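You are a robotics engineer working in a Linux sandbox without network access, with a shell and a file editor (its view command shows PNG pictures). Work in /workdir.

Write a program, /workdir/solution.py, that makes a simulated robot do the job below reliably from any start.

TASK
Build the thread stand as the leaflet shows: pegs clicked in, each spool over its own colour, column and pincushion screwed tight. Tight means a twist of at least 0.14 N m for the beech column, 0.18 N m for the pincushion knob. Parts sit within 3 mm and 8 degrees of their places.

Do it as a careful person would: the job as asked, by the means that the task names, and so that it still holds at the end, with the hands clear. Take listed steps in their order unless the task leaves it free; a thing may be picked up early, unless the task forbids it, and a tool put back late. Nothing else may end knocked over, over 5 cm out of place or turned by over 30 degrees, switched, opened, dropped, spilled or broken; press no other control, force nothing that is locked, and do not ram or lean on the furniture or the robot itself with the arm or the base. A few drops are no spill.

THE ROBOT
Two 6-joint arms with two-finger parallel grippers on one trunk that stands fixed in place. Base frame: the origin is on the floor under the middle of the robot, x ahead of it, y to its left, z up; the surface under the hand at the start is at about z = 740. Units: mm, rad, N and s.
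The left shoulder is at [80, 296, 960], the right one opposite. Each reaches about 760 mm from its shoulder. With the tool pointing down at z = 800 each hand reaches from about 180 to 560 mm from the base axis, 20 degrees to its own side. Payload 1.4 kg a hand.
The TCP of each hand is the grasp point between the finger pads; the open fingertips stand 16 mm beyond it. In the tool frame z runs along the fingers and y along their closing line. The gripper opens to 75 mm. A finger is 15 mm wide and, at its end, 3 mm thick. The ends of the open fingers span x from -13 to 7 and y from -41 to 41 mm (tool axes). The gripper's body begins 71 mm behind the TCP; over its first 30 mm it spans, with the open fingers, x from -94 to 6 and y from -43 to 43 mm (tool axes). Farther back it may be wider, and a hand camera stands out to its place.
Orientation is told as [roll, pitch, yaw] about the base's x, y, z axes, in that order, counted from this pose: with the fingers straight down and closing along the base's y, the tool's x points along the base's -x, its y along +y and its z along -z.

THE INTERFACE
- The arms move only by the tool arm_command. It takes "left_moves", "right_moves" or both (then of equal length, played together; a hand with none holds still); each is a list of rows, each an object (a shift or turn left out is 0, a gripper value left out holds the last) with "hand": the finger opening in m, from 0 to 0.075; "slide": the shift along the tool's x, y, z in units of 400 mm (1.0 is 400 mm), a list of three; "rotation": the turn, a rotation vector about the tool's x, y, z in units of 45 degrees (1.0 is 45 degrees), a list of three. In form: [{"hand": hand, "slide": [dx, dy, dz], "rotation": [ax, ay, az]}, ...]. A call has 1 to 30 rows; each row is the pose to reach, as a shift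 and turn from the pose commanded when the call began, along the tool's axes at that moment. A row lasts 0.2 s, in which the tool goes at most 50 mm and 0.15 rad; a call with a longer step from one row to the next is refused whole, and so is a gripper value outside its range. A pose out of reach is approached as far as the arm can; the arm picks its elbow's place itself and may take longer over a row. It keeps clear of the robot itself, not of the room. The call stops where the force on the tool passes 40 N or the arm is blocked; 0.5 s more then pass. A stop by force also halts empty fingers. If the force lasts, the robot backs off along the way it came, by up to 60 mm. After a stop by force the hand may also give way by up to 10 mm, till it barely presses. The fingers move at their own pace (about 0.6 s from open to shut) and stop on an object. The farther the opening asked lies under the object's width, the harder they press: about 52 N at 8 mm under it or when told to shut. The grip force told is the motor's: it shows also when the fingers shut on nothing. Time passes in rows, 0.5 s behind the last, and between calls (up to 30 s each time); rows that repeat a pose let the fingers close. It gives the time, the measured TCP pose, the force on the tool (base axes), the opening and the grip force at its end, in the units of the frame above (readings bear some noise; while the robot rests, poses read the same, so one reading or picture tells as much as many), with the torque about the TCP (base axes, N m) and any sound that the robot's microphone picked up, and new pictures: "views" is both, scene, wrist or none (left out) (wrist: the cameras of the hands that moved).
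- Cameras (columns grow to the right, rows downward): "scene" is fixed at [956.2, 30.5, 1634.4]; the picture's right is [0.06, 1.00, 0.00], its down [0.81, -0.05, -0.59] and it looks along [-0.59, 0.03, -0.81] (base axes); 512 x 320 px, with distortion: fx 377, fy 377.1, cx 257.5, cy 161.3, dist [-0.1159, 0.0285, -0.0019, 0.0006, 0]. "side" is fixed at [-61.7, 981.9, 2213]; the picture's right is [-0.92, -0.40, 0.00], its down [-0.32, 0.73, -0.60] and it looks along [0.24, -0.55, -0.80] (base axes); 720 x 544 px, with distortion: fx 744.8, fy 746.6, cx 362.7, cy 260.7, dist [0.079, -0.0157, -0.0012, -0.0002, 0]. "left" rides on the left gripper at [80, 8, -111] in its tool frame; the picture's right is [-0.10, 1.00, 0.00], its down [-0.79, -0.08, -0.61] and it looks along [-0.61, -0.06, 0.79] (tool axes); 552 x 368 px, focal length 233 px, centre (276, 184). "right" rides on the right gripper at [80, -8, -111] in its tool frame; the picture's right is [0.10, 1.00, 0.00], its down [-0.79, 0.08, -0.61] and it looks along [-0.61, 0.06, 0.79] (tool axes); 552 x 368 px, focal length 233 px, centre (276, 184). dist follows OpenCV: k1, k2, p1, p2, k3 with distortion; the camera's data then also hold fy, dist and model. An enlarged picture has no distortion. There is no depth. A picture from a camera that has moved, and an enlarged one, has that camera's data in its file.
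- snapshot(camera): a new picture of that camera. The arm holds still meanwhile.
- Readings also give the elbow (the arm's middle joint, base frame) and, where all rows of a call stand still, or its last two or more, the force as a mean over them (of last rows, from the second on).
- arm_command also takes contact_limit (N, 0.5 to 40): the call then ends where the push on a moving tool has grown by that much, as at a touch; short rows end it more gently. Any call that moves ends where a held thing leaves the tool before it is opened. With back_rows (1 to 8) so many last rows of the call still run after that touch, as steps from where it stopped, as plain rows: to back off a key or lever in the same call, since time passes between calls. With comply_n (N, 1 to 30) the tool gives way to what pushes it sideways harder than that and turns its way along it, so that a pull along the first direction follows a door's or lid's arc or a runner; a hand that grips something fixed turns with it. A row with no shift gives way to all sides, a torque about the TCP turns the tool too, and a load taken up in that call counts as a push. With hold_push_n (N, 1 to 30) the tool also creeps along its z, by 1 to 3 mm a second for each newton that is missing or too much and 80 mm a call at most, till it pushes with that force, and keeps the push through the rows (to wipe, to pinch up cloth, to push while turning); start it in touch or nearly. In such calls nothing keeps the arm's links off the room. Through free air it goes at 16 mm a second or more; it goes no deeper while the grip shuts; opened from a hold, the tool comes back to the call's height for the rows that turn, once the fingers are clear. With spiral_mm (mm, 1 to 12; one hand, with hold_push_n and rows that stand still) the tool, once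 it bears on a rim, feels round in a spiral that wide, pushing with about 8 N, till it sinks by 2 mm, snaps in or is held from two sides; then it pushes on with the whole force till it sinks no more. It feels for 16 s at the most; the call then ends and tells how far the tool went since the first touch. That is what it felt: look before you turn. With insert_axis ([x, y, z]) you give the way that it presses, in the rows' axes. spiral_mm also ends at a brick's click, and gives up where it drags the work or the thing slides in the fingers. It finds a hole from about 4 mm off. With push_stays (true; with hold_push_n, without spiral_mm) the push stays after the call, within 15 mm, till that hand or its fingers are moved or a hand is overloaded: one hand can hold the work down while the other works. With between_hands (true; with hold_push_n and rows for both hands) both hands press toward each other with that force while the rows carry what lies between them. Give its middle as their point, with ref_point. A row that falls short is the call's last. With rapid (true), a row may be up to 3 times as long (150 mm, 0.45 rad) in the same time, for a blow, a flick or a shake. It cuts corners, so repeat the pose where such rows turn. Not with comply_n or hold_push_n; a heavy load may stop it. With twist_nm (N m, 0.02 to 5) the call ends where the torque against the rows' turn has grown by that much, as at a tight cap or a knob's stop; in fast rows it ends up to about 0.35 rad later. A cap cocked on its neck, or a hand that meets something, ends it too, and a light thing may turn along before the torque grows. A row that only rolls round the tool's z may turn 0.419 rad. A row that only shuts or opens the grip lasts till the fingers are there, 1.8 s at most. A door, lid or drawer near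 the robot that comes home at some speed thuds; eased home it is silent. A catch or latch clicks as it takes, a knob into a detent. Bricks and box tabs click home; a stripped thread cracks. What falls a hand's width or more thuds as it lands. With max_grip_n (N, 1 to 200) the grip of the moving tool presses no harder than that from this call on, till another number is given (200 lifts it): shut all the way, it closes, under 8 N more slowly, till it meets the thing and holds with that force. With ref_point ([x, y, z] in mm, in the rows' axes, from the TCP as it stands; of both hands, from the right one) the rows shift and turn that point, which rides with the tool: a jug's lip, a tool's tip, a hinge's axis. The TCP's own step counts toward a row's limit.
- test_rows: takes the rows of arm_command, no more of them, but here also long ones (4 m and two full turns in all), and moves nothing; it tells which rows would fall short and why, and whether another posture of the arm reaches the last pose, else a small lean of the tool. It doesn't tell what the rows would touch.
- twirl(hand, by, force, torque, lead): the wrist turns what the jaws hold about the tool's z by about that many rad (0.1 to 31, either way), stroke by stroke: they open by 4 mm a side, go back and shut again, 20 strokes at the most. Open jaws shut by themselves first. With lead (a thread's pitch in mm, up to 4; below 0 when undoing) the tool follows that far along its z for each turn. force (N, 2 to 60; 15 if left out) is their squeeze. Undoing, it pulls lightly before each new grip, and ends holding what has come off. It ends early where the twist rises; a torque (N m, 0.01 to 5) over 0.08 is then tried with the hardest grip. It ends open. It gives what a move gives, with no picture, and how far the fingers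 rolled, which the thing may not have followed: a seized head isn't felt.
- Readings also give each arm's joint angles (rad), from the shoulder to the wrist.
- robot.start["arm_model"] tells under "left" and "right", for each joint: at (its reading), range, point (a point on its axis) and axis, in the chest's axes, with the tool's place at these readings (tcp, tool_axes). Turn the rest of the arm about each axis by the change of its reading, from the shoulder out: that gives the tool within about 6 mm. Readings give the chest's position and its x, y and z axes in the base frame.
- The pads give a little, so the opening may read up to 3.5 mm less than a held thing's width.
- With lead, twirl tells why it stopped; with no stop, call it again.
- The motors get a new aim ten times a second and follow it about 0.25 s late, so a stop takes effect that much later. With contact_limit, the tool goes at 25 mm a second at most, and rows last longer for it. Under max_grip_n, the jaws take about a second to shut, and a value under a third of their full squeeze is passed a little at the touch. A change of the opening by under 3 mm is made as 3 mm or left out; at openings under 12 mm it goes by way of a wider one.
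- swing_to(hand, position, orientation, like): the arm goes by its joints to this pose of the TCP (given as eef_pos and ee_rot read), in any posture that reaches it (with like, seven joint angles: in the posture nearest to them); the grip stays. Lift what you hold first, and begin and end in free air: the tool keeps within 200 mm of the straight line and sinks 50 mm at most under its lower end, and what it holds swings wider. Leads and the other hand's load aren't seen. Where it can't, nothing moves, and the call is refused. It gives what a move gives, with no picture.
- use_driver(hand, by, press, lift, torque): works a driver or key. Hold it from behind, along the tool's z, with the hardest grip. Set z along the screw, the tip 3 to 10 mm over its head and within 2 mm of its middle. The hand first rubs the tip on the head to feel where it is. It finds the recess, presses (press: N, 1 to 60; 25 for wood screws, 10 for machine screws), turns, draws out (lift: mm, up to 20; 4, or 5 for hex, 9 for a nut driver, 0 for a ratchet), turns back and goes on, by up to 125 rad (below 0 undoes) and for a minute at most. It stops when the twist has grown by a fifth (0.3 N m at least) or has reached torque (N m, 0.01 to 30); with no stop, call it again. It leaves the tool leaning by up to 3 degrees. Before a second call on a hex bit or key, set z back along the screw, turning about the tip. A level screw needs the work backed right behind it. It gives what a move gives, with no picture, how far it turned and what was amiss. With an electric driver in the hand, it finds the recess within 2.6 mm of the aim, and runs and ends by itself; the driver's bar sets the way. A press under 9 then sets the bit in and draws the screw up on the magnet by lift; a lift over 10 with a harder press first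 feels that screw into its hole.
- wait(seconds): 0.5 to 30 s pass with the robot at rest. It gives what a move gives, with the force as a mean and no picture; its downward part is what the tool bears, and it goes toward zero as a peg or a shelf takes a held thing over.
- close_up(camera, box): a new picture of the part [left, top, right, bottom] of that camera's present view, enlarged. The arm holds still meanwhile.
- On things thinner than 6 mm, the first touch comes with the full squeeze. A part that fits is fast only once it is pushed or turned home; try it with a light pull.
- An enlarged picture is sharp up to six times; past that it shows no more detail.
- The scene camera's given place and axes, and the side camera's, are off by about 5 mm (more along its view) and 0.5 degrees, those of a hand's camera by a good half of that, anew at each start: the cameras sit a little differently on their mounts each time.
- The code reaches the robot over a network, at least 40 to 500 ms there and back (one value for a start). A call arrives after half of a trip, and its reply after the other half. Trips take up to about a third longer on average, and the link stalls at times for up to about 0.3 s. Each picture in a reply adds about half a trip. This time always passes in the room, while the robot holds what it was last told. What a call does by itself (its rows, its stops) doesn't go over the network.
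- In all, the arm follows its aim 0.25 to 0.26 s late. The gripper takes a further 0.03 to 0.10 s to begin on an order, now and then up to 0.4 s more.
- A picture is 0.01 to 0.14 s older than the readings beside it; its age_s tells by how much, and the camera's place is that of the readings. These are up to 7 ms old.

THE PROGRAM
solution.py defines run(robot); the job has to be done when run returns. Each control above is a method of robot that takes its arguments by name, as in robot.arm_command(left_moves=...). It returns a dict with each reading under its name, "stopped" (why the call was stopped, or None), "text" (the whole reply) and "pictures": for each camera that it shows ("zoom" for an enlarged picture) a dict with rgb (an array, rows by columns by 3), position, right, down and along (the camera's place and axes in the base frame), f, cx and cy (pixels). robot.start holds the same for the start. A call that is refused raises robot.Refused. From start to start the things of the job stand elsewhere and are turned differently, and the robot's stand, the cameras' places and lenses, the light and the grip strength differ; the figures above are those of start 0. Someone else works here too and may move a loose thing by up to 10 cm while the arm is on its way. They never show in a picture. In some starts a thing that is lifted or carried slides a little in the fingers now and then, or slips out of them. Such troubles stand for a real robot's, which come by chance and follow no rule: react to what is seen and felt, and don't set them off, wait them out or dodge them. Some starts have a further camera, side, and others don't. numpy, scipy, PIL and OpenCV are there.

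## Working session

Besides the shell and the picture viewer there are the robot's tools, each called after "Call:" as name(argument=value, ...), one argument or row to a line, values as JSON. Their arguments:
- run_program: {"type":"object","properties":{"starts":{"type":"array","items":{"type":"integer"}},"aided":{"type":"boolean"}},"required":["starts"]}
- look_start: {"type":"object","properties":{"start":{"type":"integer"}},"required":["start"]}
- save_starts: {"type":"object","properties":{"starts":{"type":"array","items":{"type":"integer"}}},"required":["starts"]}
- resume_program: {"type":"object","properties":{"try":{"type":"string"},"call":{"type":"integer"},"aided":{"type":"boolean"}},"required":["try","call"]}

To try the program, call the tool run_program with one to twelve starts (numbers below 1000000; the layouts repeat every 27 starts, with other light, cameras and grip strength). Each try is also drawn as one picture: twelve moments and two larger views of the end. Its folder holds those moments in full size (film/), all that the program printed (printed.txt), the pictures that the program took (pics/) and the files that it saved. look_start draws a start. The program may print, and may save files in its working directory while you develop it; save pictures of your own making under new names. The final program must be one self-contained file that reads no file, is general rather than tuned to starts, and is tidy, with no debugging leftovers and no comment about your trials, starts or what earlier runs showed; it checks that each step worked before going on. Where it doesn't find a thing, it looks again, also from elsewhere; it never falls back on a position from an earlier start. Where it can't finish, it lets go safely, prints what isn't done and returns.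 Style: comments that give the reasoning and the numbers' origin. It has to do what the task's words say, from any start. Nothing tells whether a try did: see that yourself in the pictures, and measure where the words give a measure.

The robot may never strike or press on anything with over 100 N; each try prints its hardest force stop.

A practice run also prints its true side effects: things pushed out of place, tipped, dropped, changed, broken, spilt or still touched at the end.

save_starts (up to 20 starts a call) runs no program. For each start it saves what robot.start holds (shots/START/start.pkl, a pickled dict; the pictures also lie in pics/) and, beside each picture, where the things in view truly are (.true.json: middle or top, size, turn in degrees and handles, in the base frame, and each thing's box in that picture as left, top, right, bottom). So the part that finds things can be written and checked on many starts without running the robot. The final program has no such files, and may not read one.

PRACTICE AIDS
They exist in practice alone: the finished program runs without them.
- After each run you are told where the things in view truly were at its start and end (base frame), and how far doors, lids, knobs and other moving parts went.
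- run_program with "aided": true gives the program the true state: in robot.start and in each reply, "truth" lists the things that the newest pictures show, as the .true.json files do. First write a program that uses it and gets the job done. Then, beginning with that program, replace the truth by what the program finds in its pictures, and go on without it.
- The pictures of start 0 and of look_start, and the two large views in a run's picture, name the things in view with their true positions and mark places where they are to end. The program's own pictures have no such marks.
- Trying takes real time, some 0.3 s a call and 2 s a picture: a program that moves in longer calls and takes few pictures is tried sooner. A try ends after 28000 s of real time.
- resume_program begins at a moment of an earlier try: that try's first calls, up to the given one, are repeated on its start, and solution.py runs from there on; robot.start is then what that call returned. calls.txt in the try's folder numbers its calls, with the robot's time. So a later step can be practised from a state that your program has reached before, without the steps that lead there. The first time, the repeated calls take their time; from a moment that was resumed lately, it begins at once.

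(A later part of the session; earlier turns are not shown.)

```bash
cd /workdir && cat src/p3_parts.py src/p4_vision.py
```

```text
# ---------------------------------------------------------------------------------------- the parts

class Shape:
    """A thing as upright cylinders: rows of x, y, radius, bottom, top, with their marks and colours.

    The marks say which edges show in a picture: t the top rim, b the bottom rim, s the two sides,
    d the outline of a dome. A cylinder without height is a hole's mouth or a painted disc.
    """

    def __init__(self, *layers):
        self.solids = np.array([(0, 0, *layer[:3]) for layer in layers], float).reshape(-1, 5)
        self.marks = [layer[3] for layer in layers]
        self.colours = [layer[4] for layer in layers]

    def plus(self, other, *places):
        """This shape together with a copy of another at each place."""
        whole = Shape()
        whole.solids = np.vstack([self.solids] + [other.solids + (x, y, 0, z, z) for x, y, z in places])
        whole.marks = self.marks + other.marks * len(places)
        whole.colours = self.colours + other.colours * len(places)
        return whole

    @property
    def radius(self):
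        return (norm(self.solids[:, :2], axis=1) + self.solids[:, 2]).max()

    @property
    def top(self):
        return self.solids[:, 4].max()

    def rims(self):
        """Points round the top and the bottom of each cylinder."""
        return np.vstack([np.c_[(x, y) + circle(radius, int(radius) + 4), np.full(int(radius) + 4, z)]
                          for x, y, radius, bottom, top in self.solids for z in (bottom, top)])

    def edges(self, eye, step):
        """Points, step apart, on the edges as seen from eye: places, directions and edge numbers."""
        found = []
        for (x, y, radius, bottom, top), marks in zip(self.solids, self.marks):
            count = max(10, int(2 * np.pi * radius / step))
            ring = np.c_[circle(1.0, count), np.zeros(count)]
            for mark, z in (("b", bottom), ("t", top)):
                if mark in marks:
                    found.append(((x, y, z) + radius * ring, np.cross(Z, ring)))
            towards = eye - (x, y, bottom)
            if "s" in marks and norm(towards[:2]) > 1.2 * radius:
                count = max(2, int(0.7 * (top - bottom) / step))
                rise = np.outer((np.arange(count) + 0.5) / count * (top - bottom), Z)
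                for side in (1, -1):
                    angle = np.arctan2(towards[1], towards[0]) + side * np.arccos(radius / norm(towards[:2]))
                    foot = np.array([x + radius * np.cos(angle), y + radius * np.sin(angle), bottom])
                    found.append((foot + rise, np.tile(side * Z, (count, 1))))
            if "d" in marks:
                # Scaled to a unit ball, the outline is the circle where the sight lines touch.
                scale = np.array([radius, radius, top - bottom])
                far = norm(towards / scale)
                axes = np.linalg.svd((towards / scale)[None])[2]
                points = towards / scale / far ** 2 + np.sqrt(1 - 1 / far ** 2) * ring[:, :2] @ axes[1:]
                upper = points[:, 2] > 0
                found.append(((x, y, bottom) + points[upper] * scale, np.cross(towards / scale, points[upper]) * scale))
        numbers = np.repeat(np.arange(len(found)), [len(points) for points, _ in found])
        directions = np.vstack([directions for _, directions in found])
        return np.vstack([points for points, _ in found]), directions / norm(directions, axis=1)[:, None], numbers

    def patches(self, eye):
        """Points on the coloured faces that are turned to eye, and their colours' names."""
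        points, names = [], []
        for (x, y, radius, bottom, top), marks, colour in zip(self.solids, self.marks, self.colours):
            if colour is None:
                continue
            bearing = np.arctan2(eye[1] - y, eye[0] - x)
            if "d" in marks:
                spots = [(0.6 * radius, bearing + angle, bottom + 0.8 * (top - bottom)) for angle in span(2.5, 1.25)]
            elif "t" in marks:
                spots = [(0.75 * radius, bearing + angle, top) for angle in span(2.7, 0.9)]
            else:
                spots = [(radius, bearing + angle, bottom + share * (top - bottom))
                         for angle in (-0.5, 0.5) for share in (0.3, 0.5, 0.7)]
            points += [(x + out * np.cos(angle), y + out * np.sin(angle), z) for out, angle, z in spots]
            names += [colour] * len(spots)
        return np.array(points), np.array(names)


def blocked(points, eye, solids):
    """Which sight lines from the points to eye pass through one of the upright cylinders."""
    solids = solids[solids[:, 4] - solids[:, 3] > 0.5] + (0, 0, -0.15, 0.15, -0.15)   # no face hides its own rim
    sight = eye - points
    offset = points[:, None, :2] - solids[:, :2]
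    flat = (sight[:, :2] ** 2).sum(1)[:, None] + 1e-9
    middle = -(offset * sight[:, None, :2]).sum(2) / flat
    square = middle ** 2 - ((offset ** 2).sum(2) - solids[:, 2] ** 2) / flat
    half = np.sqrt(np.maximum(square, 0))
    low, high = ((solids[:, column] - points[:, 2:]) / (sight[:, 2:] + 1e-9) for column in (3, 4))
    enters = np.maximum(np.maximum(middle - half, np.minimum(low, high)), 0)
    leaves = np.minimum(np.minimum(middle + half, np.maximum(low, high)), 1)
    return (enters < leaves).any(1)


def gap(points, solids):
    """The least distance from a cloud of points (or from each of a stack of clouds) to the cylinders."""
    least = np.full(points.shape[:-2], 1000.0)
    for x, y, radius, bottom, top in solids:
        beside = np.hypot(points[..., 0] - x, points[..., 1] - y) - radius
        beyond = np.maximum(points[..., 2] - top, bottom - points[..., 2])
        distance = np.hypot(np.maximum(beside, 0), np.maximum(beyond, 0)) + np.minimum(np.maximum(beside, beyond), 0)
        least = np.minimum(least, distance.min(-1))
    return least


class Kind:
    """What is the same for all things of one sort.

    width: across where it is gripped. hold: how high the pads take it. foot: the height at which it
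    stands. sides: 1 for a thing with a front, 3 for the shelf, 0 for round things. reversible: either
    end may be up.
    """

    def __init__(self, name, shape, count, width=0.0, hold=0.0, foot=743.0, sides=0, reversible=False):
        self.name, self.shape, self.count = name, shape, count
        self.width, self.hold, self.foot, self.sides, self.reversible = width, hold, foot, sides, reversible


class Thing:
    def __init__(self, kind, pose):
        self.kind, self.pose = kind, pose
        self.colour = None
        self.slots = None         # its place among the calibration's unknowns, while it stands upright
        self.seat = None          # once it is mounted: its pose on the base

    def __str__(self):
        return f"{self.colour} {self.kind.name}" if self.colour else self.kind.name

    @property
    def place(self):
        return self.pose[:3, 3]

    @property
    def upright(self):
        return tilt_of(self.pose) < 0.15

    def solids(self):
        """Its cylinders in the room; a thing that lies is covered by a row of upright ones."""
        solids = self.kind.shape.solids
        if not self.upright:
            solids = np.array([(x, y, radius, z, z) for x, y, radius, bottom, top in solids
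                               for z in np.linspace(bottom, top, int((top - bottom) / max(radius, 4)) + 2)])
        low, high = (carry(self.pose, solids[:, [0, 1, column]]) for column in (3, 4))
        bulge = 0 if self.upright else solids[:, 2] * np.sin(tilt_of(self.pose))
        return np.c_[low[:, :2], solids[:, 2], low[:, 2] - bulge, high[:, 2] + bulge]


# The sizes were measured in close pictures from several sides. A part's origin is the middle of its
# foot; the base's is the middle of its top face.
TABLE, TRAY = 740.0, 744.0
COLOURS = ("red", "yellow", "green", "blue", "white")
SOCKETS = np.c_[circle(62.0, 5), np.zeros(5)]
SHELF_PINS = np.c_[circle(35.0, 3), np.zeros(3)]

BASE = Kind("base", Shape((89.8, -22.4, -4.2, "b", None), (86, -4.2, -0.4, "t", None),
                          (15.8, -0.4, 3.1, "bt", None), (3, 3.1, 17.7, "s", None))
            .plus(Shape((21.5, 0, 0, "t", None), (8.8, 0, 12.3, "bts", None), (4.05, 12.1, 12.1, "t", None)), *SOCKETS),
            1, foot=762.4, sides=5)
COLUMN = Kind("column", Shape((13.3, 0, 7.4, "bs", None), (13.3, 7.4, 62.4, "bs", "beech"), (13.3, 62.4, 70, "bts", None),
                              (2.75, 70, 102, "bs", None), (1.8, 102, 104, "t", None)),
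              1, width=26.6, hold=42.0)
PEG = Kind("peg", Shape((3.5, 0, 9.65, "", None), (9, 9.65, 17.2, "bts", "beech"), (4.03, 17.2, 63, "s", "beech"),
                        (2.6, 63, 67, "t", None)),
           5, width=8.0, hold=26.0, foot=746.8)
SPOOL = Kind("spool", Shape((14.8, 0, 3.5, "b", None), (14.4, 3.5, 36.5, "bs", "thread"), (14.8, 36.5, 40, "bt", "pale"),
                            (5.7, 40, 40, "t", None)),
             5, width=29.6, hold=25.0, reversible=True)
SHELF = Kind("shelf", Shape((47, 0, 6.9, "bt", "walnut"), (11, 6.9, 22, "bts", None), (3.8, 22, 22, "t", None))
             .plus(Shape((2.57, 6.9, 23, "s", None), (1.67, 23, 25.7, "t", None)), *SHELF_PINS),
             1, width=22.0, hold=16.0, sides=3)
BOBBIN = Kind("bobbin", Shape((10.5, 0, 1.1, "b", None), (9.85, 1.1, 10.9, "bs", "pink"), (10.5, 10.9, 12, "bt", "steel"),
                              (3.9, 12, 12, "t", None)),
              3, width=21.0, hold=8.0, reversible=True)
CUSHION = Kind("pincushion", Shape((19, 0, 14, "bs", "beech"), (18, 14, 20, "bs", None), (18, 20, 34, "d", "velvet")),
               1, width=38.0, hold=9.0)
PARTS = (COLUMN, PEG, SPOOL, SHELF, BOBBIN, CUSHION)


# ---------------------------------------------------------------------------------------- the hand's bulk
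# In the tool's axes, from the robot's description and from pictures of one hand taken by the other.

FINGER_Z = (16, 0, -9, -20, -26, -44, -56)
FINGER_FRONT = (-6, -19, -27, -38, -45, -68, -90)      # the back edge is straight, at x = 7
FINGER_THICK = (3, 6, 7, 12, 15, 27, 27)
BOXES = (((-94, 10), (-45, 45), (-150, -60)),          # the gripper's body
         ((10, 70), (-10, 10), (-135, -118)),          # the camera's bracket
         ((62, 108), (-30, 30), (-143, -98)))          # the camera


def finger_points(opening, step=6.0):
    points = []
    for z in np.linspace(FINGER_Z[0], FINGER_Z[-1], int(72 / step) + 1):
        front, thick = (np.interp(-z, np.negative(FINGER_Z), values) for values in (FINGER_FRONT, FINGER_THICK))
        across = np.linspace(0, thick, int(thick / step / 1.5) + 2) + opening / 2
        layer = grid(np.linspace(7, front, int((7 - front) / step) + 2), across, [z])
        rim = np.isin(layer[:, 0], (7, front)) | np.isin(layer[:, 1], across[[0, -1]])
        points.append(layer[rim])
    return np.vstack(points)


def box_points(limits, step=11.0):
    points = grid(*(np.linspace(low, high, int((high - low) / step) + 2) for low, high in limits))
    return points[(points[:, 2] == limits[2][1]) | np.isin(points[:, 0], limits[0])]


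def hand_points(opening):
    finger = finger_points(opening)
    return np.vstack([finger, finger * (1, -1, 1), *map(box_points, BOXES)])


def hand_faces(opening):
    """The faces of the convex pieces that can stand in the hand camera's sight."""
    finger = finger_points(opening, 12.0)
    pieces = [piece * (1, side, 1) for side in (1, -1) for piece in (finger[finger[:, 2] > -21], finger[finger[:, 2] < -19])]
    pieces.append(grid((-94, 12), (-62, 62), (-150, -68)))
    return [np.unique(ConvexHull(piece).equations.round(6), axis=0) for piece in pieces]


def behind_hand(points, eye, faces):
    """Which sight lines, in the tool's axes, pass through the hand."""
    hidden = np.zeros(len(points), bool)
    for planes in faces:
        start, end = points @ planes[:, :3].T + planes[:, 3] - 0.3, eye @ planes[:, :3].T + planes[:, 3] - 0.3
        crossing = start / (start - end + 1e-12)
        enters = np.where(start > 0, np.where(end > 0, np.inf, crossing), 0).max(1)
        leaves = np.where((end > 0) & (start <= 0), crossing, 1).min(1)
        hidden |= enters < leaves
    return hidden


# ---------------------------------------------------------------------------------------- seeing

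class Sighting:
    """A fitted pose with its covariance, and the share of the model's edges that the picture bears out."""

    def __init__(self, pose, covariance, support, coverage):
        self.pose, self.covariance, self.support, self.coverage = pose, covariance, support, coverage


class View:
    """A picture of a hand camera, with the arm's state when it was taken."""

    def __init__(self, arm, rgb, focal, centre):
        self.arm, self.rgb, self.focal, self.centre = arm, rgb, focal, centre
        self.q, self.faces = arm.q, hand_faces(arm.opening)
        self.size = np.array(rgb.shape[1::-1])
        # Edges are weighed against the brightness round them; the 25 keeps the grain in the darks down.
        self.image = cv2.GaussianBlur(rgb.astype(np.float32) + 25, (0, 0), 0.8)
        self.grain = None
        self.refresh()

    @classmethod
    def take(cls, arm, points):
        """An enlarged picture that just holds these points of the room."""
        local = carry(inv(arm.tool() @ arm.true_lens(arm.errors)), points)
        pixels = np.clip(local[:, :2] / np.maximum(local[:, 2:], 1) * arm.focal + arm.centre, 0, arm.size)
        half = arm.size / 2 * np.clip((np.ptp(pixels, axis=0) / arm.size).max(), 1 / 6, 1)   # sharp up to six times
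        middle = np.clip((pixels.min(0) + pixels.max(0)) / 2, half, arm.size - half)
        box = np.round(np.r_[middle - half, middle + half]).astype(int).tolist()
        picture = arm.robot.close_up(camera=arm.side, box=box)["pictures"]["zoom"]
        return cls(arm, np.asarray(picture["rgb"]), picture["f"], np.array([picture["cx"], picture["cy"]]))

    def refresh(self):
        """Places the camera by the calibration as it now stands."""
        self.tool = self.arm.tool(self.q)
        self.camera = self.tool @ self.arm.true_lens(self.arm.errors)
        self.eye = self.camera[:3, 3]

    def reduced(self, point, pixels_per_mm):
        """The same view, no finer than so many pixels to a millimetre at a point."""
        scale = pixels_per_mm * norm(point - self.eye) / self.focal
        if scale > 0.9:
            return self
        view = View.__new__(View)
        view.__dict__.update(self.__dict__, focal=self.focal * scale, centre=self.centre * scale, grain=None)
        view.image = cv2.GaussianBlur(cv2.resize(self.image, None, fx=scale, fy=scale, interpolation=cv2.INTER_AREA), (0, 0), 0.7)
        view.size = np.array(view.image.shape[1::-1])
        return view

    def project(self, points):
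        local = (points - self.eye) @ self.camera[:3, :3]
        return local[..., :2] / np.maximum(local[..., 2:], 1) * self.focal + self.centre - 0.5

    def sample(self, image, pixels, border=cv2.BORDER_REPLICATE):
        flat = pixels.astype(np.float32).reshape(len(pixels), -1, 2)
        return cv2.remap(image, flat, None, cv2.INTER_LINEAR, borderMode=border).reshape(*pixels.shape[:-1], -1)

    def shows(self, points, solids=None):
        """Which points lie in the picture, and neither behind the hand nor behind the cylinders."""
        pixels = self.project(points)
        seen = (pixels > 3).all(1) & (pixels < self.size - 4).all(1)
        to_tool = inv(self.tool)
        seen &= ~behind_hand(carry(to_tool, points), carry(to_tool, self.eye[None])[0], self.faces)
        return seen if solids is None else seen & ~blocked(points, self.eye, solids)

    def outline(self, shape, pose, spacing):
        """The edge points of a shape that it doesn't hide itself, in its axes, with their normals in the picture."""
        eye = carry(inv(pose), self.eye[None])[0]
        points, directions, numbers = shape.edges(eye, spacing * norm(eye) / self.focal)
        keep = ~blocked(points, eye, shape.solids)
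        points, directions = points[keep], directions[keep]
        along = self.project(carry(pose, points + 0.05 * directions)) - self.project(carry(pose, points))
        return points, along[:, ::-1] * (1, -1) / (norm(along, axis=1)[:, None] + 1e-12), numbers[keep]

    def edges_across(self, pixels, normals, reach):
        """The edges that cross each normal within reach pixels: how far out, and how clear (0 to 1)."""
        steps = np.arange(-reach - 2, reach + 3.0)
        lines = pixels[:, None] + steps[:, None] * normals[:, None]
        sideways = (normals[:, ::-1] * (1, -1))[:, None]
        profile = sum(self.sample(self.image, lines + offset * sideways) for offset in (-2, 0, 2)) / 3
        slope = (profile[:, 2:] - profile[:, :-2]) / 2 / profile.mean(1, keepdims=True)
        grey = slope.mean(2)
        # Changes of hue count double: shadows change the brightness alone.
        strength = np.sqrt(grey ** 2 + 4 * ((slope - grey[..., None]) ** 2).mean(2))
        before, peak, after = strength[:, :-2], strength[:, 1:-1], strength[:, 2:]
        offsets = steps[2:-2] + np.clip(0.5 * (before - after) / np.minimum(before - 2 * peak + after, -1e-9), -0.5, 0.5)
        return offsets, ((peak > before) & (peak >= after)) * peak ** 2 / (peak ** 2 + 0.03 ** 2)

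    def fit(self, shape, pose, spreads, solids=None, reaches=(6, 3, 3), expected=None):
        """Moves a shape from a first pose onto the picture's edges.

        spreads (a covariance of shift and turn) says how far it may stray from the expected pose.
        """
        expected = pose if expected is None else expected
        prior = inv(spreads)
        for reach in reaches:
            points, normals, _ = self.outline(shape, pose, 5.0)
            seen = self.shows(carry(pose, points), solids)
            if seen.sum() < 12:
                return Sighting(pose, spreads, 0.0, 0.0)
            points, normals = points[seen], normals[seen]
            pixels = self.project(carry(pose, points))
            offsets, clarity = self.edges_across(pixels, normals, reach)
            rows = np.arange(len(points))
            # Each point follows the clearest edge near it, and "near" narrows from round to round.
            for near in np.geomspace(0.6 * reach, max(0.2 * reach, 0.6), 5):
                places = carry(pose, points)
                errors = offsets - ((self.project(places) - pixels) * normals).sum(1)[:, None]
                weights = clarity * np.exp(-0.5 * (errors / near) ** 2)
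                best = weights.argmax(1)
                weights, errors = weights[rows, best], errors[rows, best]
                local = (places - self.eye) @ self.camera[:3, :3]
                pull = np.c_[normals, -(normals * local[:, :2]).sum(1) / local[:, 2]] * self.focal / local[:, 2:]
                pull = pull @ self.camera[:3, :3].T
                slope = np.c_[pull, np.cross(places - pose[:3, 3], pull)]
                weighted = slope.T * weights / 4                     # neighbouring points err alike
                covariance = inv(weighted @ slope + prior)
                pose = displaced(pose, covariance @ (weighted @ errors - prior @ difference(pose, expected)))
        return Sighting(pose, covariance, weights.mean(), seen.mean())

    def scan(self, shape, pose, offsets, solids=None):
        """How well the picture's edges run along a shape's outline (up to 0.5), for each shift of its pose."""
        if self.grain is None:
            smooth = cv2.GaussianBlur(np.log(self.image), (0, 0), 1.0)
            across, down = (cv2.Sobel(smooth, -1, *order) / 8 for order in ((1, 0), (0, 1)))
            across, down = (2 * slope - slope.mean(2, keepdims=True) for slope in (across, down))
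            xx, xy, yy = (across * across).mean(2), (across * down).mean(2), (down * down).mean(2)
            self.grain = cv2.GaussianBlur(np.dstack([xx - yy, 2 * xy]) / (xx + yy + 0.015 ** 2)[..., None], (0, 0), 1.2)
        points, normals, _ = self.outline(shape, pose, 5.0)
        points = carry(pose, points)
        seen = self.shows(points, solids)
        if seen.sum() <= 0.3 * len(seen):
            return np.zeros(len(offsets))
        pick = np.flatnonzero(seen)[::seen.sum() // 150 + 1]
        doubled = np.c_[normals[pick, 0] ** 2 - normals[pick, 1] ** 2, 2 * normals[pick, 0] * normals[pick, 1]]
        grain = self.sample(self.grain, self.project(points[pick] + offsets[:, None]), cv2.BORDER_CONSTANT)
        return np.einsum("ijk,jk->i", grain, doubled) / len(pick) / 2


def spread(shift_mm, turn_rad):
    """A covariance of shift and turn from spreads, given for all three axes alike or for each."""
    return np.diag(np.r_[np.broadcast_to(shift_mm, 3), np.broadcast_to(turn_rad, 3)] ** 2.0)


def peaks(scores, places, apart, count):
    """The indices of the best scores whose places lie apart."""
    scores, best = scores.copy(), []
    while len(best) < count and scores.max() > 0:
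        best.append(scores.argmax())
        scores[norm(places - places[best[-1]], axis=1) < apart] = 0
    return best


def search(view, shape, starts, offsets, spreads, solids, tries=3):
    """The best fit of a shape among the start poses shifted by the offsets."""
    coarse = view.reduced(starts[0][:3, 3], sharpness(shape))
    scores = np.concatenate([coarse.scan(shape, start, offsets, solids) for start in starts])
    poses = (shift(offsets) @ np.array(starts)[:, None]).reshape(-1, 4, 4)
    landmarks = carry(poses, np.array([[0, 0, 0], [0, 0, shape.top]])).reshape(-1, 6)
    best = Sighting(starts[0], spreads, 0.0, 0.0)
    for index in peaks(scores, landmarks, 5 / sharpness(shape), tries):
        rough = coarse.fit(shape, poses[index], spreads, solids, (6, 4))
        sighting = view.fit(shape, rough.pose, spreads, solids, (5, 3, 3), poses[index])
        best = max(best, sighting, key=lambda one: one.support)
    return best


def sharpness(shape):
    """Pixels to a millimetre for a search: enough for the outline, too few for the thread's texture."""
    return float(np.clip(40 / shape.radius, 0.7, 2.0))
```

```bash
cd /workdir && cat src/p5_bench.py src/p6_plan.py src/dev.py src/x_lib.py src/x_photo.py
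```

```text
# ---------------------------------------------------------------------------------------- the work place

class Bench:
    """The two arms and what is known to stand before them."""

    CHEST = 130.0          # the robot's own front reaches this far ahead
    SIGHT = np.array([-np.sin(0.3), 0, np.cos(0.3)])   # the middle of the camera's sector that the fingers leave free

    def __init__(self, robot):
        self.robot = robot
        self.calibration = Calibration()
        self.arms = [Arm(robot, side, self.calibration) for side in ("left", "right")]
        self.things = []
        self.base = None
        self.working = None
        # Until all things are found the hands stay above the tallest of them, the column.
        self.floor = TRAY + COLUMN.shape.top + 15

    def solids(self, *without):
        skipped = [*without, *(arm.held for arm in self.arms)]
        return np.vstack([np.zeros((0, 5))] + [thing.solids() for thing in self.things if thing not in skipped])

    # ---- moving about

    def clearance(self, tools, points, solids):
        """How near points that ride with the tool come to anything, for each of the tool's poses."""
        cloud = carry(tools, points)
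        # The fingertips have to go down to the table; the rest stays above the trays' rims.
        floor = self.floor + np.interp(points[:, 2], (-10, 10), (8, -15))
        room = np.minimum((cloud[..., 2] - floor).min(-1), (cloud[..., 0] - self.CHEST).min(-1))
        low, high = cloud.reshape(-1, 3).min(0) - 30, cloud.reshape(-1, 3).max(0) + 30
        near = ((solids[:, :2] + solids[:, 2:3] > low[:2]) & (solids[:, :2] - solids[:, 2:3] < high[:2])).all(1)
        near &= (solids[:, 4] > low[2]) & (solids[:, 4] - solids[:, 3] > 0.5)
        return np.minimum(room, gap(cloud, solids[near]))

    def use(self, arm):
        """Gives the space to this arm: the other one goes out to its own side."""
        if self.working is not arm:
            other = self.arms[arm is self.arms[0]]
            self.travel(other, shift([270, 470 * other.sign, 980]) @ hand_turn(0.7 * other.sign, 0))
            self.working = arm

    def travel(self, arm, pose, opening=None):
        """Takes the tool up, across and down to a pose, as high as it takes to clear everything."""
        points = hand_points(max(arm.opening, opening or 0))
        if arm.held:
            points = np.vstack([points, carry(arm.grasp, arm.held.kind.shape.rims())])
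        solids = self.solids()
        start, goal = unfold(arm.q), unfold(arm.joints(pose))
        heights = np.array([arm.tool()[2, 3], pose[2, 3]])
        enough = min(20, self.clearance(np.array([arm.tool(), pose]), points, solids).min() - 1)
        ways = []
        for rise in (0, 20, 45, 80, 120, 170):
            tops = np.array([start, goal]) + np.outer(heights.max() + rise - heights, np.eye(6)[2])
            way = np.vstack([np.linspace(start, tops[0], 8), np.linspace(*tops, 24), np.linspace(tops[1], goal, 8)])
            way = np.clip(fold(way, least_bend=0.15), LOWEST + 0.05, HIGHEST - 0.05)
            ways.append((self.clearance(arm.tool(way), points, solids).min(), way))
            if ways[-1][0] >= enough:
                break
        way = max(ways, key=lambda one: one[0])[1]
        steps = difference(chain(way[1:]), chain(way[:-1]))
        length = np.r_[0, np.cumsum(np.maximum(norm(steps[:, :3], axis=1), 320 * norm(steps[:, 3:], axis=1)) + 1e-6)]
        marks = length[-1] * ease(int(length[-1] / 26) + 4)
        arm.glide(np.array([np.interp(marks, length, angles) for angles in way.T]).T, opening)

    def viewpoint(self, arm, target, distance, yaw=0.0, lean=0.2, thing=None):
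        """The pose nearest to the wished one from which the hand camera has the target in free sight.

        yaw counts from the line between the arm's shoulder and the target.
        """
        options = grid(span(1.5, 0.15), np.arange(-0.1, 0.75, 0.1), distance * np.array([0.85, 1, 1.2, 1.45]))
        outward = target - arm.mount[:3, 3]
        turns = hand_turn(np.arctan2(outward[1], outward[0]) + options[:, 0], options[:, 1])
        tools = shift(target) @ turns @ shift(-np.outer(options[:, 2], self.SIGHT) - arm.lens[:3, 3])
        cost = abs(options[:, 0] - yaw) + 2 * abs(options[:, 1] - lean) + 3 * abs(np.log(options[:, 2] / distance))
        cost[arm.margin(tools) < 0.05] = np.inf
        points, solids = hand_points(arm.WIDEST), self.solids()
        for index in np.argsort(cost)[:np.isfinite(cost).sum()]:
            if self.clearance(tools[index], points, solids) > 25:
                return tools[index]
        raise Setback(f"the {arm.side} hand can't get a view of {np.round(target)}")

    # ---- looking

    def look(self, arm, thing, around=10.0):
        """A picture that holds a thing and so many millimetres round it."""
        shape = thing.kind.shape
        ring = circle(shape.radius + around, 8)
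        points = np.vstack([np.c_[ring, np.full(8, z)] for z in (shape.solids[:, 3].min(), shape.top)])
        return View.take(arm, carry(thing.pose, points))

    def sight(self, view, thing, radius, depth=0.0, any_yaw=False):
        """Looks for a thing in a view, within a radius of where it is thought to be."""
        shape, sides = thing.kind.shape, thing.kind.sides
        step = 2.5 / sharpness(shape)
        yaws = np.arange(0, 2 * np.pi / sides, 0.16) if sides and any_yaw else [0.0]
        starts = [thing.pose @ about(Z, yaw) for yaw in yaws]
        offsets = grid(span(radius, step), span(radius, step), span(depth, 4 * step))
        return search(view, shape, starts, offsets, spread((20, 20, 5 + depth), (0.06, 0.06, 0.2)), self.solids(thing))

    def learn(self, view, thing, sighting):
        """Corrects the calibration and the thing's place by a sighting of it standing upright."""
        arm, calibration = view.arm, self.calibration
        seen = inv(view.camera) @ sighting.pose
        # The distance comes from the size in the picture, and the models' radii are good to about 0.1 mm.
        ray = sighting.pose[:3, 3] - view.eye
        noise = 4 * sighting.covariance + spread(0.0, 0.3 / thing.kind.shape.radius)
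        noise[:3, :3] += np.outer(ray, ray) * (0.12 / thing.kind.shape.radius + 0.001) ** 2

        def misfit(unknowns):
            errors, place = unknowns[:, :-4], unknowns[:, -4:]
            pose = arm.true_tool(errors, view.q) @ arm.true_lens(errors) @ seen
            return difference(pose, shift(place[:, :3]) @ about(Z, place[:, 3]))

        def update():
            return calibration.update(np.r_[arm.slots, thing.slots], misfit, noise + calibration.UNEXPLAINED)

        if thing.slots is None or not update():
            # A new thing, or one that has been moved: only its height is known. Loose parts stand on
            # the table or a tray, 4 mm apart.
            known = thing.kind in (BASE, PEG)
            thing.slots = calibration.enrol([*sighting.pose[:2, 3], thing.kind.foot, yaw_of(sighting.pose)],
                                            [100, 100, 0.3 if known else 4, 1])
            if not update():
                thing.slots = None
        for other in self.things:
            if other.slots is not None:
                other.pose = shift(calibration.state[other.slots[:3]]) @ about(Z, calibration.state[other.slots[3]])
        # The next move starts from this very posture, so this sighting counts for more than the filter's
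        # mean. The filter only lends it the height and the knowledge that the thing stands level.
        view.refresh()
        pose = view.camera @ seen
        if thing.slots is not None:
            level = shift([*pose[:2, 3], thing.pose[2, 3]]) @ about(Z, yaw_of(pose))
            doubt = np.diag([0.5 + calibration.covariance[thing.slots[2], thing.slots[2]], 0.003 ** 2, 0.003 ** 2])
            pose = displaced(pose, noise[:, 2:5] @ np.linalg.solve(noise[2:5, 2:5] + doubt, difference(level, pose)[2:5]))
        thing.pose = shift(pose[:3, 3]) @ about(Z, yaw_of(pose))


# ---------------------------------------------------------------------------------------- choosing grips

YAWS = np.radians(np.arange(0, 360, 10))
LEANS = np.radians(np.arange(-60, 61, 5))
PICK_PLAY, RELEASE_PLAY = 18.0, 10.0      # the fingers open this much wider than the part


def pad(lean):
    """The point of the pads that goes onto a part's axis, set so that a leaning axis stays between them."""
    return np.array([0.5 + 4 * np.sin(lean), 0.0, 11.0])


def grips(kind, lean):
    """The tool's poses round a part, in the part's axes."""
    return shift(kind.hold * Z) @ hand_turn(YAWS, lean) @ shift(-pad(lean))


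def rate(bench, arm, tools, opening, solids, watch):
    """The cost of working at each of these poses; infinite where the arm can't or the hand doesn't fit."""
    cost = np.full(len(tools), np.inf)
    margin = arm.margin(tools)
    able = margin > 0
    if able.any():
        tools, q = tools[able], arm.joints(tools[able])
        room = bench.clearance(tools, hand_points(opening), solids)
        eyes = (tools @ arm.lens)[:, :3, 3]
        hidden = np.array([blocked(watch, eye, solids).mean() for eye in eyes])
        cost[able] = (np.where(room > 2, 4 * np.maximum(1 - room / 14, 0) ** 2, np.inf) + 2 * hidden
                      + np.maximum(1 - margin[able] / 0.3, 0) + 0.1 * q[:, ROLL] ** 2)
    return cost


def rate_picks(bench, arm, thing, lean):
    """The grips on a thing at one lean, and their costs."""
    kind, own = thing.kind, grips(thing.kind, lean)
    tools = thing.pose @ own
    watch = carry(thing.pose, kind.shape.rims()[::4])
    cost = rate(bench, arm, tools, kind.width + PICK_PLAY, bench.solids(thing), watch)
    able = np.flatnonzero(np.isfinite(cost))
    if len(able):
        points = hand_points(kind.width + 8)
        fits = gap(carry(own[able], points), kind.shape.solids) > 1.5
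        fits &= carry(tools[able], points)[..., 2].min(1) > carry(thing.pose, kind.shape.rims())[:, 2].min() - 1
        cost[able[~fits]] = np.inf
    return own, cost


def rate_places(bench, arm, kind, grasp, seat, depth):
    """The tool's poses that set a part, held as grasp says, on a seat, and their costs.

    It goes on straight from depth above.
    """
    tools = seat @ about(Z, YAWS) @ inv(grasp)
    watch = carry(seat, np.c_[circle(kind.shape.radius + 3, 8), np.full(8, depth + 1)])
    cost = rate(bench, arm, tools, kind.width + RELEASE_PLAY, bench.solids(), watch)
    margin = arm.margin(shift(depth * Z) @ tools)
    return tools, np.where(margin > 0, cost + np.maximum(1 - margin / 0.3, 0), np.inf)
# ---- dev hooks
import pickle, time
np.set_printoptions(linewidth=200, suppress=True, precision=2)
LOG = []
def dump_view(v, tag, **more):
    LOG.append(dict(tag=tag, side=v.arm.side, rgb=v.rgb, focal=v.focal, centre=v.centre, q=v.q, opening=v.arm.opening, errors=v.arm.errors.copy(), **more))
def save_log(robot, **more):
    start = dict(robot.start)
    pickle.dump(dict(log=LOG, start=start, **more), open('log.pkl', 'wb'))
def true_things(robot, name): return [t for t in robot.start['truth'] if name in t['name']]
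class Spy:
    """logs every call's text (without the readings) to texts.txt"""
    def __init__(s, robot):
        s.r = robot; s.start = robot.start; s.Refused = robot.Refused; s.n = 0; s.t0 = time.time(); s.f = open('texts.txt', 'w'); s.truth = robot.start.get('truth'); s.last = robot.start
    def __getattr__(s, name):
        def call(**kw):
            s.n += 1
            r = getattr(s.r, name)(**kw)
            if r.get('truth'): s.truth = r['truth']
            if 'clock' in r: s.last = r
            keep = [l for l in r['text'].split('\n') if not l.startswith(('left_', 'right_', 'chest', 'clock')) and 'allow a turn' not in l and 'of its own' not in l]
            rows = [len(v) for k, v in kw.items() if k.endswith('moves')]
            s.f.write(f"{s.n} {time.time()-s.t0:.1f} {name} {rows} t={r.get('clock')} {r.get('stopped')} | {' | '.join(keep)}\n"); s.f.flush()
            return r
        return call
_note = open('notes.txt', 'w') if __name__ != 'lib' else None
def note(*a): print(*a, file=_note, flush=True)
def tell(robot, *names):
    note('   truth', [(t['name'][-6:], t['centre'], t['yaw'], t['tilt']) for t in robot.truth if any(n in t['name'] for n in names)])
def err(arm, pose):
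    e = difference(arm.tool(), pose); return f'{e[:3]} {np.degrees(e[3:])}'
def state(arm): return f'z {arm.tool()[2,3]:.1f} F {arm.force} M {arm.moment} w {arm.opening} lag {((arm.command-arm.q)*1e3).round() if arm.command is not None else None}'
def calibrate(b, arm, base, first):
    b.use(arm)
    for k, (dist, yaw, lean) in enumerate([(400, 0, .3), (290, -1.1, 0), (290, 1.1, 0), (300, 0, .55)]):
        b.travel(arm, b.viewpoint(arm, base.place, dist, yaw, lean), 75)
        rad = 150 if first else 50 if k == 0 else 25
        v = b.look(arm, base, rad); s = b.sight(v, base, rad, 14 if k == 0 else 0, any_yaw=first)
        if first: b.things.append(base); b.base = base; first = False
        b.learn(v, base, s); dump_view(v, 'base', pose=base.pose)
def from_truth(b, robot):
    T = true_things(robot, 'base')[0]; d = b.base.place - T['centre']; d[2] = 0
    for name, kind in (('column', COLUMN), ('peg', PEG), ('shelf', SHELF), ('cotton', SPOOL), ('pink', BOBBIN)):
        for t in true_things(robot, name):
            b.things.append(Thing(kind, shift(np.r_[t['centre'][:2], t['foot_top_z'][0]] + d) @ about(Z, np.radians(t['yaw'] + 90))))
    b.floor = TRAY
def gauge(b, arm):
    thing = arm.held; thing.pose = arm.tool() @ arm.grasp
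    v = b.look(arm, thing, 8); R = np.kron(np.eye(2), v.tool[:3, :3])
    s = search(v, thing.kind.shape, [thing.pose], grid(span(5, 1.2), span(2.4, 1.2), span(4, 4)) @ v.tool[:3, :3].T, R @ spread((4, 2, 4), (0.02, 0.05, 0.02)) @ R.T, None)
    g = inv(v.tool) @ s.pose; d = difference(g, arm.grasp); arm.grasp = g; dump_view(v, 'held', kind=thing.kind.name, pose=s.pose)
    note('  held sup %.2f' % s.support, d[:3], np.degrees(d[3:]), 'sd', np.sqrt(np.diag(s.covariance)[:3]), np.degrees(np.sqrt(np.diag(s.covariance)[3:])), 'grasp', g[:3, 3])
def see_base(b, arm):
    v = b.look(arm, b.base, 5); s = b.sight(v, b.base, 7); d = difference(s.pose, b.base.pose); b.learn(v, b.base, s); dump_view(v, 'base', pose=b.base.pose)
    note('  base sup %.2f cov %.2f' % (s.support, s.coverage), d[:3], np.degrees(d[3:]), b.base.place, np.degrees(yaw_of(b.base.pose)).round(1))
def setup(robot):
    robot = Spy(robot); b = Bench(robot); base = Thing(BASE, shift([430, 10, 760])); arm = b.arms[0]
    calibrate(b, arm, base, True); from_truth(b, robot); return robot, b, arm

def pick(b, arm, thing, lean):
    own, cost = rate_picks(b, arm, thing, lean); g = own[cost.argmin()]; kind = thing.kind
    b.travel(arm, shift(60 * Z) @ thing.pose @ g, kind.width + PICK_PLAY)
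    v = b.look(arm, thing, 25); s = b.sight(v, thing, 20); d = difference(s.pose, thing.pose); b.learn(v, thing, s); dump_view(v, 'pick', kind=kind.name, pose=thing.pose)
    own, cost = rate_picks(b, arm, thing, lean); g = own[cost.argmin()]
    note('pick', thing, 'sup %.2f' % s.support, d[:3], np.degrees(d[3:]), 'now', thing.place, 'cost', cost.min())
    goal = thing.pose @ g
    arm.line(goal); note('  at', err(arm, goal))
    target = carry(goal, pad(lean)[None])[0]
    v = b.look(arm, thing, 8); dump_view(v, 'pick2', kind=kind.name, pose=thing.pose)
    arm.grasp = inv(arm.tool()) @ thing.pose
    arm.relax(0); note('  shut', state(arm), err(arm, goal))
    arm.held = thing; thing.slots = None
    P = shift(30 * Z) @ arm.tool(); arm.line(P); note('  lifted', err(arm, P), state(arm))
def ground(view,z,pitch):
    c=np.array([[0,0],[1,0],[1,1],[0,1]])*view.size; rays=np.c_[(c-view.centre)/view.focal,np.ones(4)]@view.camera[:3,:3].T
    P=view.eye+rays*np.clip((z-view.eye[2])/rays[:,2:],0,700)
    g=grid(*(np.arange(P[:,i].min(),P[:,i].max()+pitch,pitch) for i in (0,1)),[z]); px=view.project(g)
    return g[(px>-30).all(1)&(px<view.size+30).all(1)]
def sweep(view,kind,count,turns=(np.eye(4),),solids=None):
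    shape=kind.shape; step=2.5/sharpness(shape); n=round(40/step)
    tiles=ground(view,kind.foot,n*step); offs=grid(*[(np.arange(n)-(n-1)/2)*step]*2,[0])
    coarse=view.reduced(tiles.mean(0),sharpness(shape))
    starts=np.array([shift(t)@T for t in tiles for T in turns])
    scores=np.concatenate([coarse.scan(shape,S,offs,solids) for S in starts])
    places=(starts[:,None,:3,3]+offs).reshape(-1,3); out=[]
    for i in peaks(scores,places,6,count):
        P=shift(offs[i%len(offs)])@starts[i//len(offs)]; sp=spread((10,10,3),(.03,.03,.3))
        r=coarse.fit(shape,P,sp,solids,(5,3)); s=view.fit(shape,r.pose,sp,solids,(4,3),P); s.score=scores[i]; out.append(s)
    return out
def run(robot):
    robot = Spy(robot); b = Bench(robot); base = Thing(BASE, shift([430, 10, 762]))
    try:
        for arm in b.arms:
            calibrate(b, arm, base, arm.sign > 0); found = []
            note(arm.side, 'lags', (arm.lags * 1e3).round().tolist())
            for dx, dy in ((-50, 130), (-50, 340), (140, 340), (140, 110)):
                target = np.array([base.place[0] + dx, base.place[1] + dy * arm.sign, 750])
                pose = b.viewpoint(arm, target, 360, 0, .25); b.travel(arm, pose); note(' arrive', err(arm, pose))
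                v = View.take(arm, np.c_[circle(150, 8), np.zeros(8)] + target); dump_view(v, 'survey', target=target)
                for k in ((COLUMN, PEG, SHELF) if arm.sign > 0 else (SPOOL, BOBBIN, CUSHION)):
                    found += [(s.support * min(1, s.coverage / .8), k, s.pose) for s in sweep(v, k, k.count + 1, [about(Z, y) for y in (np.arange(4) * np.pi / 6 if k.sides else [0])], base.solids())]
                if dy == 340: v = View.take(arm, carry(arm.tool(), grid([7], [-52, 52], [20, -15]))); dump_view(v, 'tips')
            new = []
            for q, k, P in sorted(found, key=lambda f: -f[0]):
                if q > .35 and sum(t.kind is k for t in new) < k.count and all(norm(t.place[:2] - P[:2, 3]) > t.kind.shape.radius + k.shape.radius - 3 for t in b.things + new): new.append(Thing(k, shift(P[:3, 3]) @ about(Z, yaw_of(P))))
            b.things += new; b.floor = TRAY + 40; seen = []
            for t in new:
                if sum(o.kind is t.kind for o in seen) >= (2 if t.kind in (SPOOL, BOBBIN) else 1): continue
                seen.append(t)
                for yaw, lean in ((-.5, 0.0), (.5, .6)):
                    b.travel(arm, b.viewpoint(arm, t.place + t.kind.shape.top / 2 * Z, 210, yaw, lean))
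                    v = b.look(arm, t, 12); s = b.sight(v, t, 12); b.learn(v, t, s); v = b.look(arm, t, 5); dump_view(v, 'photo', kind=t.kind.name, pose=t.pose)
                    note(t, '%.2f' % s.support, t.place)
            b.floor = 863
    finally:
        save_log(robot, state=b.calibration.state, cov=b.calibration.covariance, base=base.pose)
```

```bash
cd /workdir && cat off.py ba.py t6.py tile.py mos.py tr.py build.py; ls runs runs/017* | head -60
```

```text
from lib import *
import lib,pickle,time,json,glob
from tile import tile
np.set_printoptions(linewidth=200,suppress=True,precision=2)
class Rb: pass
def load(run,state=True):
    D=pickle.load(open(f'runs/{run}/log.pkl','rb')); r=Rb(); r.start=D['start']; b=Bench(r)
    if state and 'state' in D and 'slack' in D['log'][0]:
        drop=[*range(6,12),*range(33,39)]; D['state']=np.delete(D['state'],drop); D['cov']=np.delete(np.delete(D['cov'],drop,0),drop,1)
    if state and 'state' in D: b.calibration.state=D['state'].copy(); b.calibration.covariance=D['cov'].copy()
    return D,b
def view(b,l,own=False):
    a=b.arms[l['side']=='right']; a.q,a.opening=l['q'],l['opening']
    if own: b.calibration.state[a.slots]=l['errors'] if len(l['errors'])==21 else np.delete(l['errors'],range(6,12))
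    return View(a,l['rgb'],l['focal'],l['centre'])
def draw(v,shape,pose,im=None,col=(0,255,0),S=1,solids=None):
    if im is None: im=cv2.resize(v.rgb[...,::-1],None,fx=S,fy=S,interpolation=cv2.INTER_CUBIC).copy()
    pts,_,_=v.outline(shape,pose,4/S); pts=carry(pose,pts); pts=pts[v.shows(pts,solids)] if len(pts) else pts
    for u in v.project(pts): cv2.circle(im,tuple(np.round((u+.5)*S-.5).astype(int)),0,col,-1)
    return im
"""shape refinement: per-edge dr,dz from many fitted views (poses marginalised)"""
from off import *
def labelled(shape,eye,step):
    P=[];Dn=[];L=[];Rd=[]
    for i in range(len(shape.solids)):
        for m in shape.marks[i]:
            one=Shape(); one.solids=shape.solids[i:i+1]; one.marks=[m]
            try: p,d,_=one.edges(eye,step)
            except ValueError: continue
            r=p-np.r_[shape.solids[i,:2],0]; r[:,2]=0
            P.append(p);Dn.append(d);Rd.append(r/norm(r,axis=1)[:,None]); s=shape.solids[i]
            L+=[(m,round(s[2],2),round(s[4] if m in 'td' else s[3],2))]*len(p)
    return np.vstack(P),np.vstack(Dn),np.vstack(Rd),L
def refine(items,shape,prior=None,posesd=(20,0.1),fixed=(),near=1.0,reach=4,show=True):
    keys=sorted(set(labelled(shape,np.array([200.,0,200]),1)[3]),key=lambda k:(k[2],k[1])); n=2*len(keys)
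    H=np.zeros((n,n));g=np.zeros(n); sup={k:[] for k in keys}
    for v,pose,solids in items:
        eye=carry(inv(pose),v.eye[None])[0]
        p,d,r,L=labelled(shape,eye,4*norm(eye)/v.focal); ok=~blocked(p,eye,shape.solids)&v.shows(carry(pose,p),solids)
        if ok.sum()<12: continue
        idx=np.array([keys.index(l) for l in L])[ok]; p,d,r=p[ok],d[ok],r[ok]
        W=carry(pose,p); px=v.project(W); al=v.project(carry(pose,p+.05*d))-px; nm=al[:,::-1]*(1,-1)/norm(al,axis=1)[:,None]
        off,cl=v.edges_across(px,nm,reach); w=cl*np.exp(-.5*(off/(near*max(1,v.focal/norm(eye)/3)))**2); bi=w.argmax(1); rows=np.arange(len(p)); w=w[rows,bi]; e=off[rows,bi]
        loc=(W-v.eye)@v.camera[:3,:3]; pull=np.c_[nm,-(nm*loc[:,:2]).sum(1)/loc[:,2]]*v.focal/loc[:,2:]; pull=pull@v.camera[:3,:3].T
        Jp=np.c_[pull,np.cross(W-pose[:3,3],pull)]; pl=pull@pose[:3,:3]
        Js=np.zeros((len(p),n)); Js[rows,2*idx]=(pl*r).sum(1); Js[rows,2*idx+1]=pl[:,2]
        w=w/4; A=(Jp.T*w)@Jp+inv(spread(*posesd)); B=(Js.T*w)@Jp; K=B@inv(A)
        H+=(Js.T*w)@Js-K@B.T; g+=(Js.T*w)@e-K@((Jp.T*w)@e)
        for i,k in enumerate(keys): sup[k]+=list(4*w[idx==i])
    P=np.full(n,1/1.0**2)
    for k,c in fixed: P[2*keys.index(k)+c]=1e8
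    C=inv(H+np.diag(P)); x=C@g; sd=np.sqrt(np.diag(C))
    if show:
        for i,k in enumerate(keys): print(f'{k[0]} r {k[1]:6.2f} z {k[2]:6.2f} -> r {k[1]+x[2*i]:6.2f}±{sd[2*i]:.2f}'+('' if k[0]=='s' else f' z {k[2]+x[2*i+1]:6.2f}±{sd[2*i+1]:.2f}'),f' n {len(sup[k])} sup {np.mean(sup[k]) if sup[k] else 0:.2f}')
    return keys,x
from ba import *
shape=Shape((90,-22,-22,"b",None),(90,-22,-3,"t",None),(86,-20,0,"t",None),(15.8,0,3.3,"bt",None),(3,3.3,18,"s",None),(2,18,18,'t',None)).plus(Shape((21.5,0,0,"t",None),(8.8,0,12.2,"bts",None),(4,12.2,12.2,"t",None),(5,12.2,12.2,"t",None)),*SOCKETS)
items=[];ims=[]
for run in ['012_start20','012_start3','012_start10','012_start17','015_start12','015_start20','015_start3','013_start12']:
    D,b=load(run)
    for l in D['log']:
        if l['tag']!='base': continue
        v=view(b,l,True); s=search(v,BASE.shape,[l['pose']],grid(span(7,3.5),span(7,3.5),[0]),spread(20,.1),None)
        if s.support>.5 and v.focal/norm(v.eye-s.pose[:3,3])>1.4: items.append((v,s.pose,None))
print(len(items))
refine(items,shape,fixed=[(('t',21.5,0.),1)],near=1.5)
best=sorted(items,key=lambda i:-i[0].focal/norm(i[0].eye-i[1][:3,3]))
for v,p,_ in (best[0],best[8],best[20],best[30]): ims.append(draw(v,shape,p,S=2))
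tile('v/ba.png',2,ims,0.75)
import sys,cv2,numpy as np,glob
# tile.py out cols files...
def tile(out,cols,fs,scale=1.0):
    ims=[cv2.imread(f) if isinstance(f,str) else f for f in fs]
    h=max(i.shape[0] for i in ims); w=max(i.shape[1] for i in ims)
    T=[]
    for f,i in zip(fs,ims):
        c=np.zeros((h,w,3),np.uint8); c[:i.shape[0],:i.shape[1]]=i
        if isinstance(f,str): cv2.putText(c,f.split('/')[-1][:-4],(4,16),0,0.5,(0,255,255),1)
        T.append(c)
    while len(T)%cols: T.append(np.zeros((h,w,3),np.uint8))
    im=np.vstack([np.hstack(T[i:i+cols]) for i in range(0,len(T),cols)])
    if scale!=1: im=cv2.resize(im,None,fx=scale,fy=scale,interpolation=cv2.INTER_AREA)
    cv2.imwrite(out,im)
if __name__=='__main__': tile(sys.argv[1],int(sys.argv[2]),sys.argv[3:])
import pickle,numpy as np,cv2,sys
def load(s): return pickle.load(open(f'shots/{s}/start.pkl','rb'))
if __name__=='__main__':
    for k,rng in enumerate([range(0,12),range(12,24),range(24,30)]):
        ims=[]
        for s in rng:
            im=load(s)['pictures']['scene']['rgb'].copy()
            cv2.putText(im,str(s),(5,20),0,0.7,(255,255,0),2)
            ims.append(im)
        rows=[np.hstack(ims[i:i+3]) for i in range(0,len(ims),3)]
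        cv2.imwrite(f'v/mos{k}.png',np.vstack(rows)[...,::-1])
    for s in range(30): print(s,list(load(s)['pictures']),load(s)['pictures']['scene']['position'],load(s)['pictures']['scene']['f'],load(s)['pictures']['left']['f'],load(s)['pictures']['right']['f'],load(s)['left_eef_pos'],load(s)['right_eef_pos'],load(s)['chest position'])
import json,glob,numpy as np
def truth(s):
    out=[]
    for c in ['scene','side','left','right']:
        try: d=json.load(open(f'shots/{s}/pics/000_{c}.true.json'))
        except FileNotFoundError: continue
        for t in d['things']:
            if not any(t['name']==o['name'] and t['centre']==o['centre'] for o in out): out.append(t)
    return out
if __name__=='__main__':
    names={}
    for s in range(30):
        T=truth(s)
        for t in T: names.setdefault(t['name'],[]).append(t)
        print(s,' | '.join(f"{t['name'].split()[-1][:3]} {t['centre'][0]:.0f},{t['centre'][1]:.0f},{t['centre'][2]:.0f}"+(f" T{t['tilt']}" if t['tilt'] else '') for t in sorted(T,key=lambda t:t['name'])))
    for n,L in names.items():
        c=np.array([t['centre'] for t in L]); print(n,len(L),c.min(0),c.max(0),set(tuple(t['size']) for t in L), set(k for t in L for k in t))
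import sys,glob
src=''.join(open(f).read() for f in sorted(glob.glob('/workdir/src/p[0-9]*.py')))
for n in sys.argv[1:]: src+='\n\n'+open(f'/workdir/src/{n}.py').read()
open('/workdir/solution.py','w').write(src)
open('/workdir/lib.py','w').write(''.join(open(f).read() for f in sorted(glob.glob('/workdir/src/p[0-9]*.py'))))
compile(src,'solution.py','exec')
runs:
003_start21
004_start9
005_start0
006_start12
006_start23
006_start7
007_start12
008_start12
009_start12
009_start19
009_start7
010_start20
011_start20
012_start10
012_start12
012_start15
012_start17
012_start20
012_start3
013_start12
014_start12
014_start5
015_start12
015_start20
015_start3
016_start13
016_start5
017_start1
017_start14
017_start18
017_start25
017_start8

runs/017_start1:
calls.txt
film
film.png
log.pkl
notes.txt
pics
printed.txt
solution.py
texts.txt

runs/017_start14:
calls.txt
film
film.png
log.pkl
notes.txt
pics
printed.txt
solution.py
texts.txt

runs/017_start18:
calls.txt
film
film.png
```

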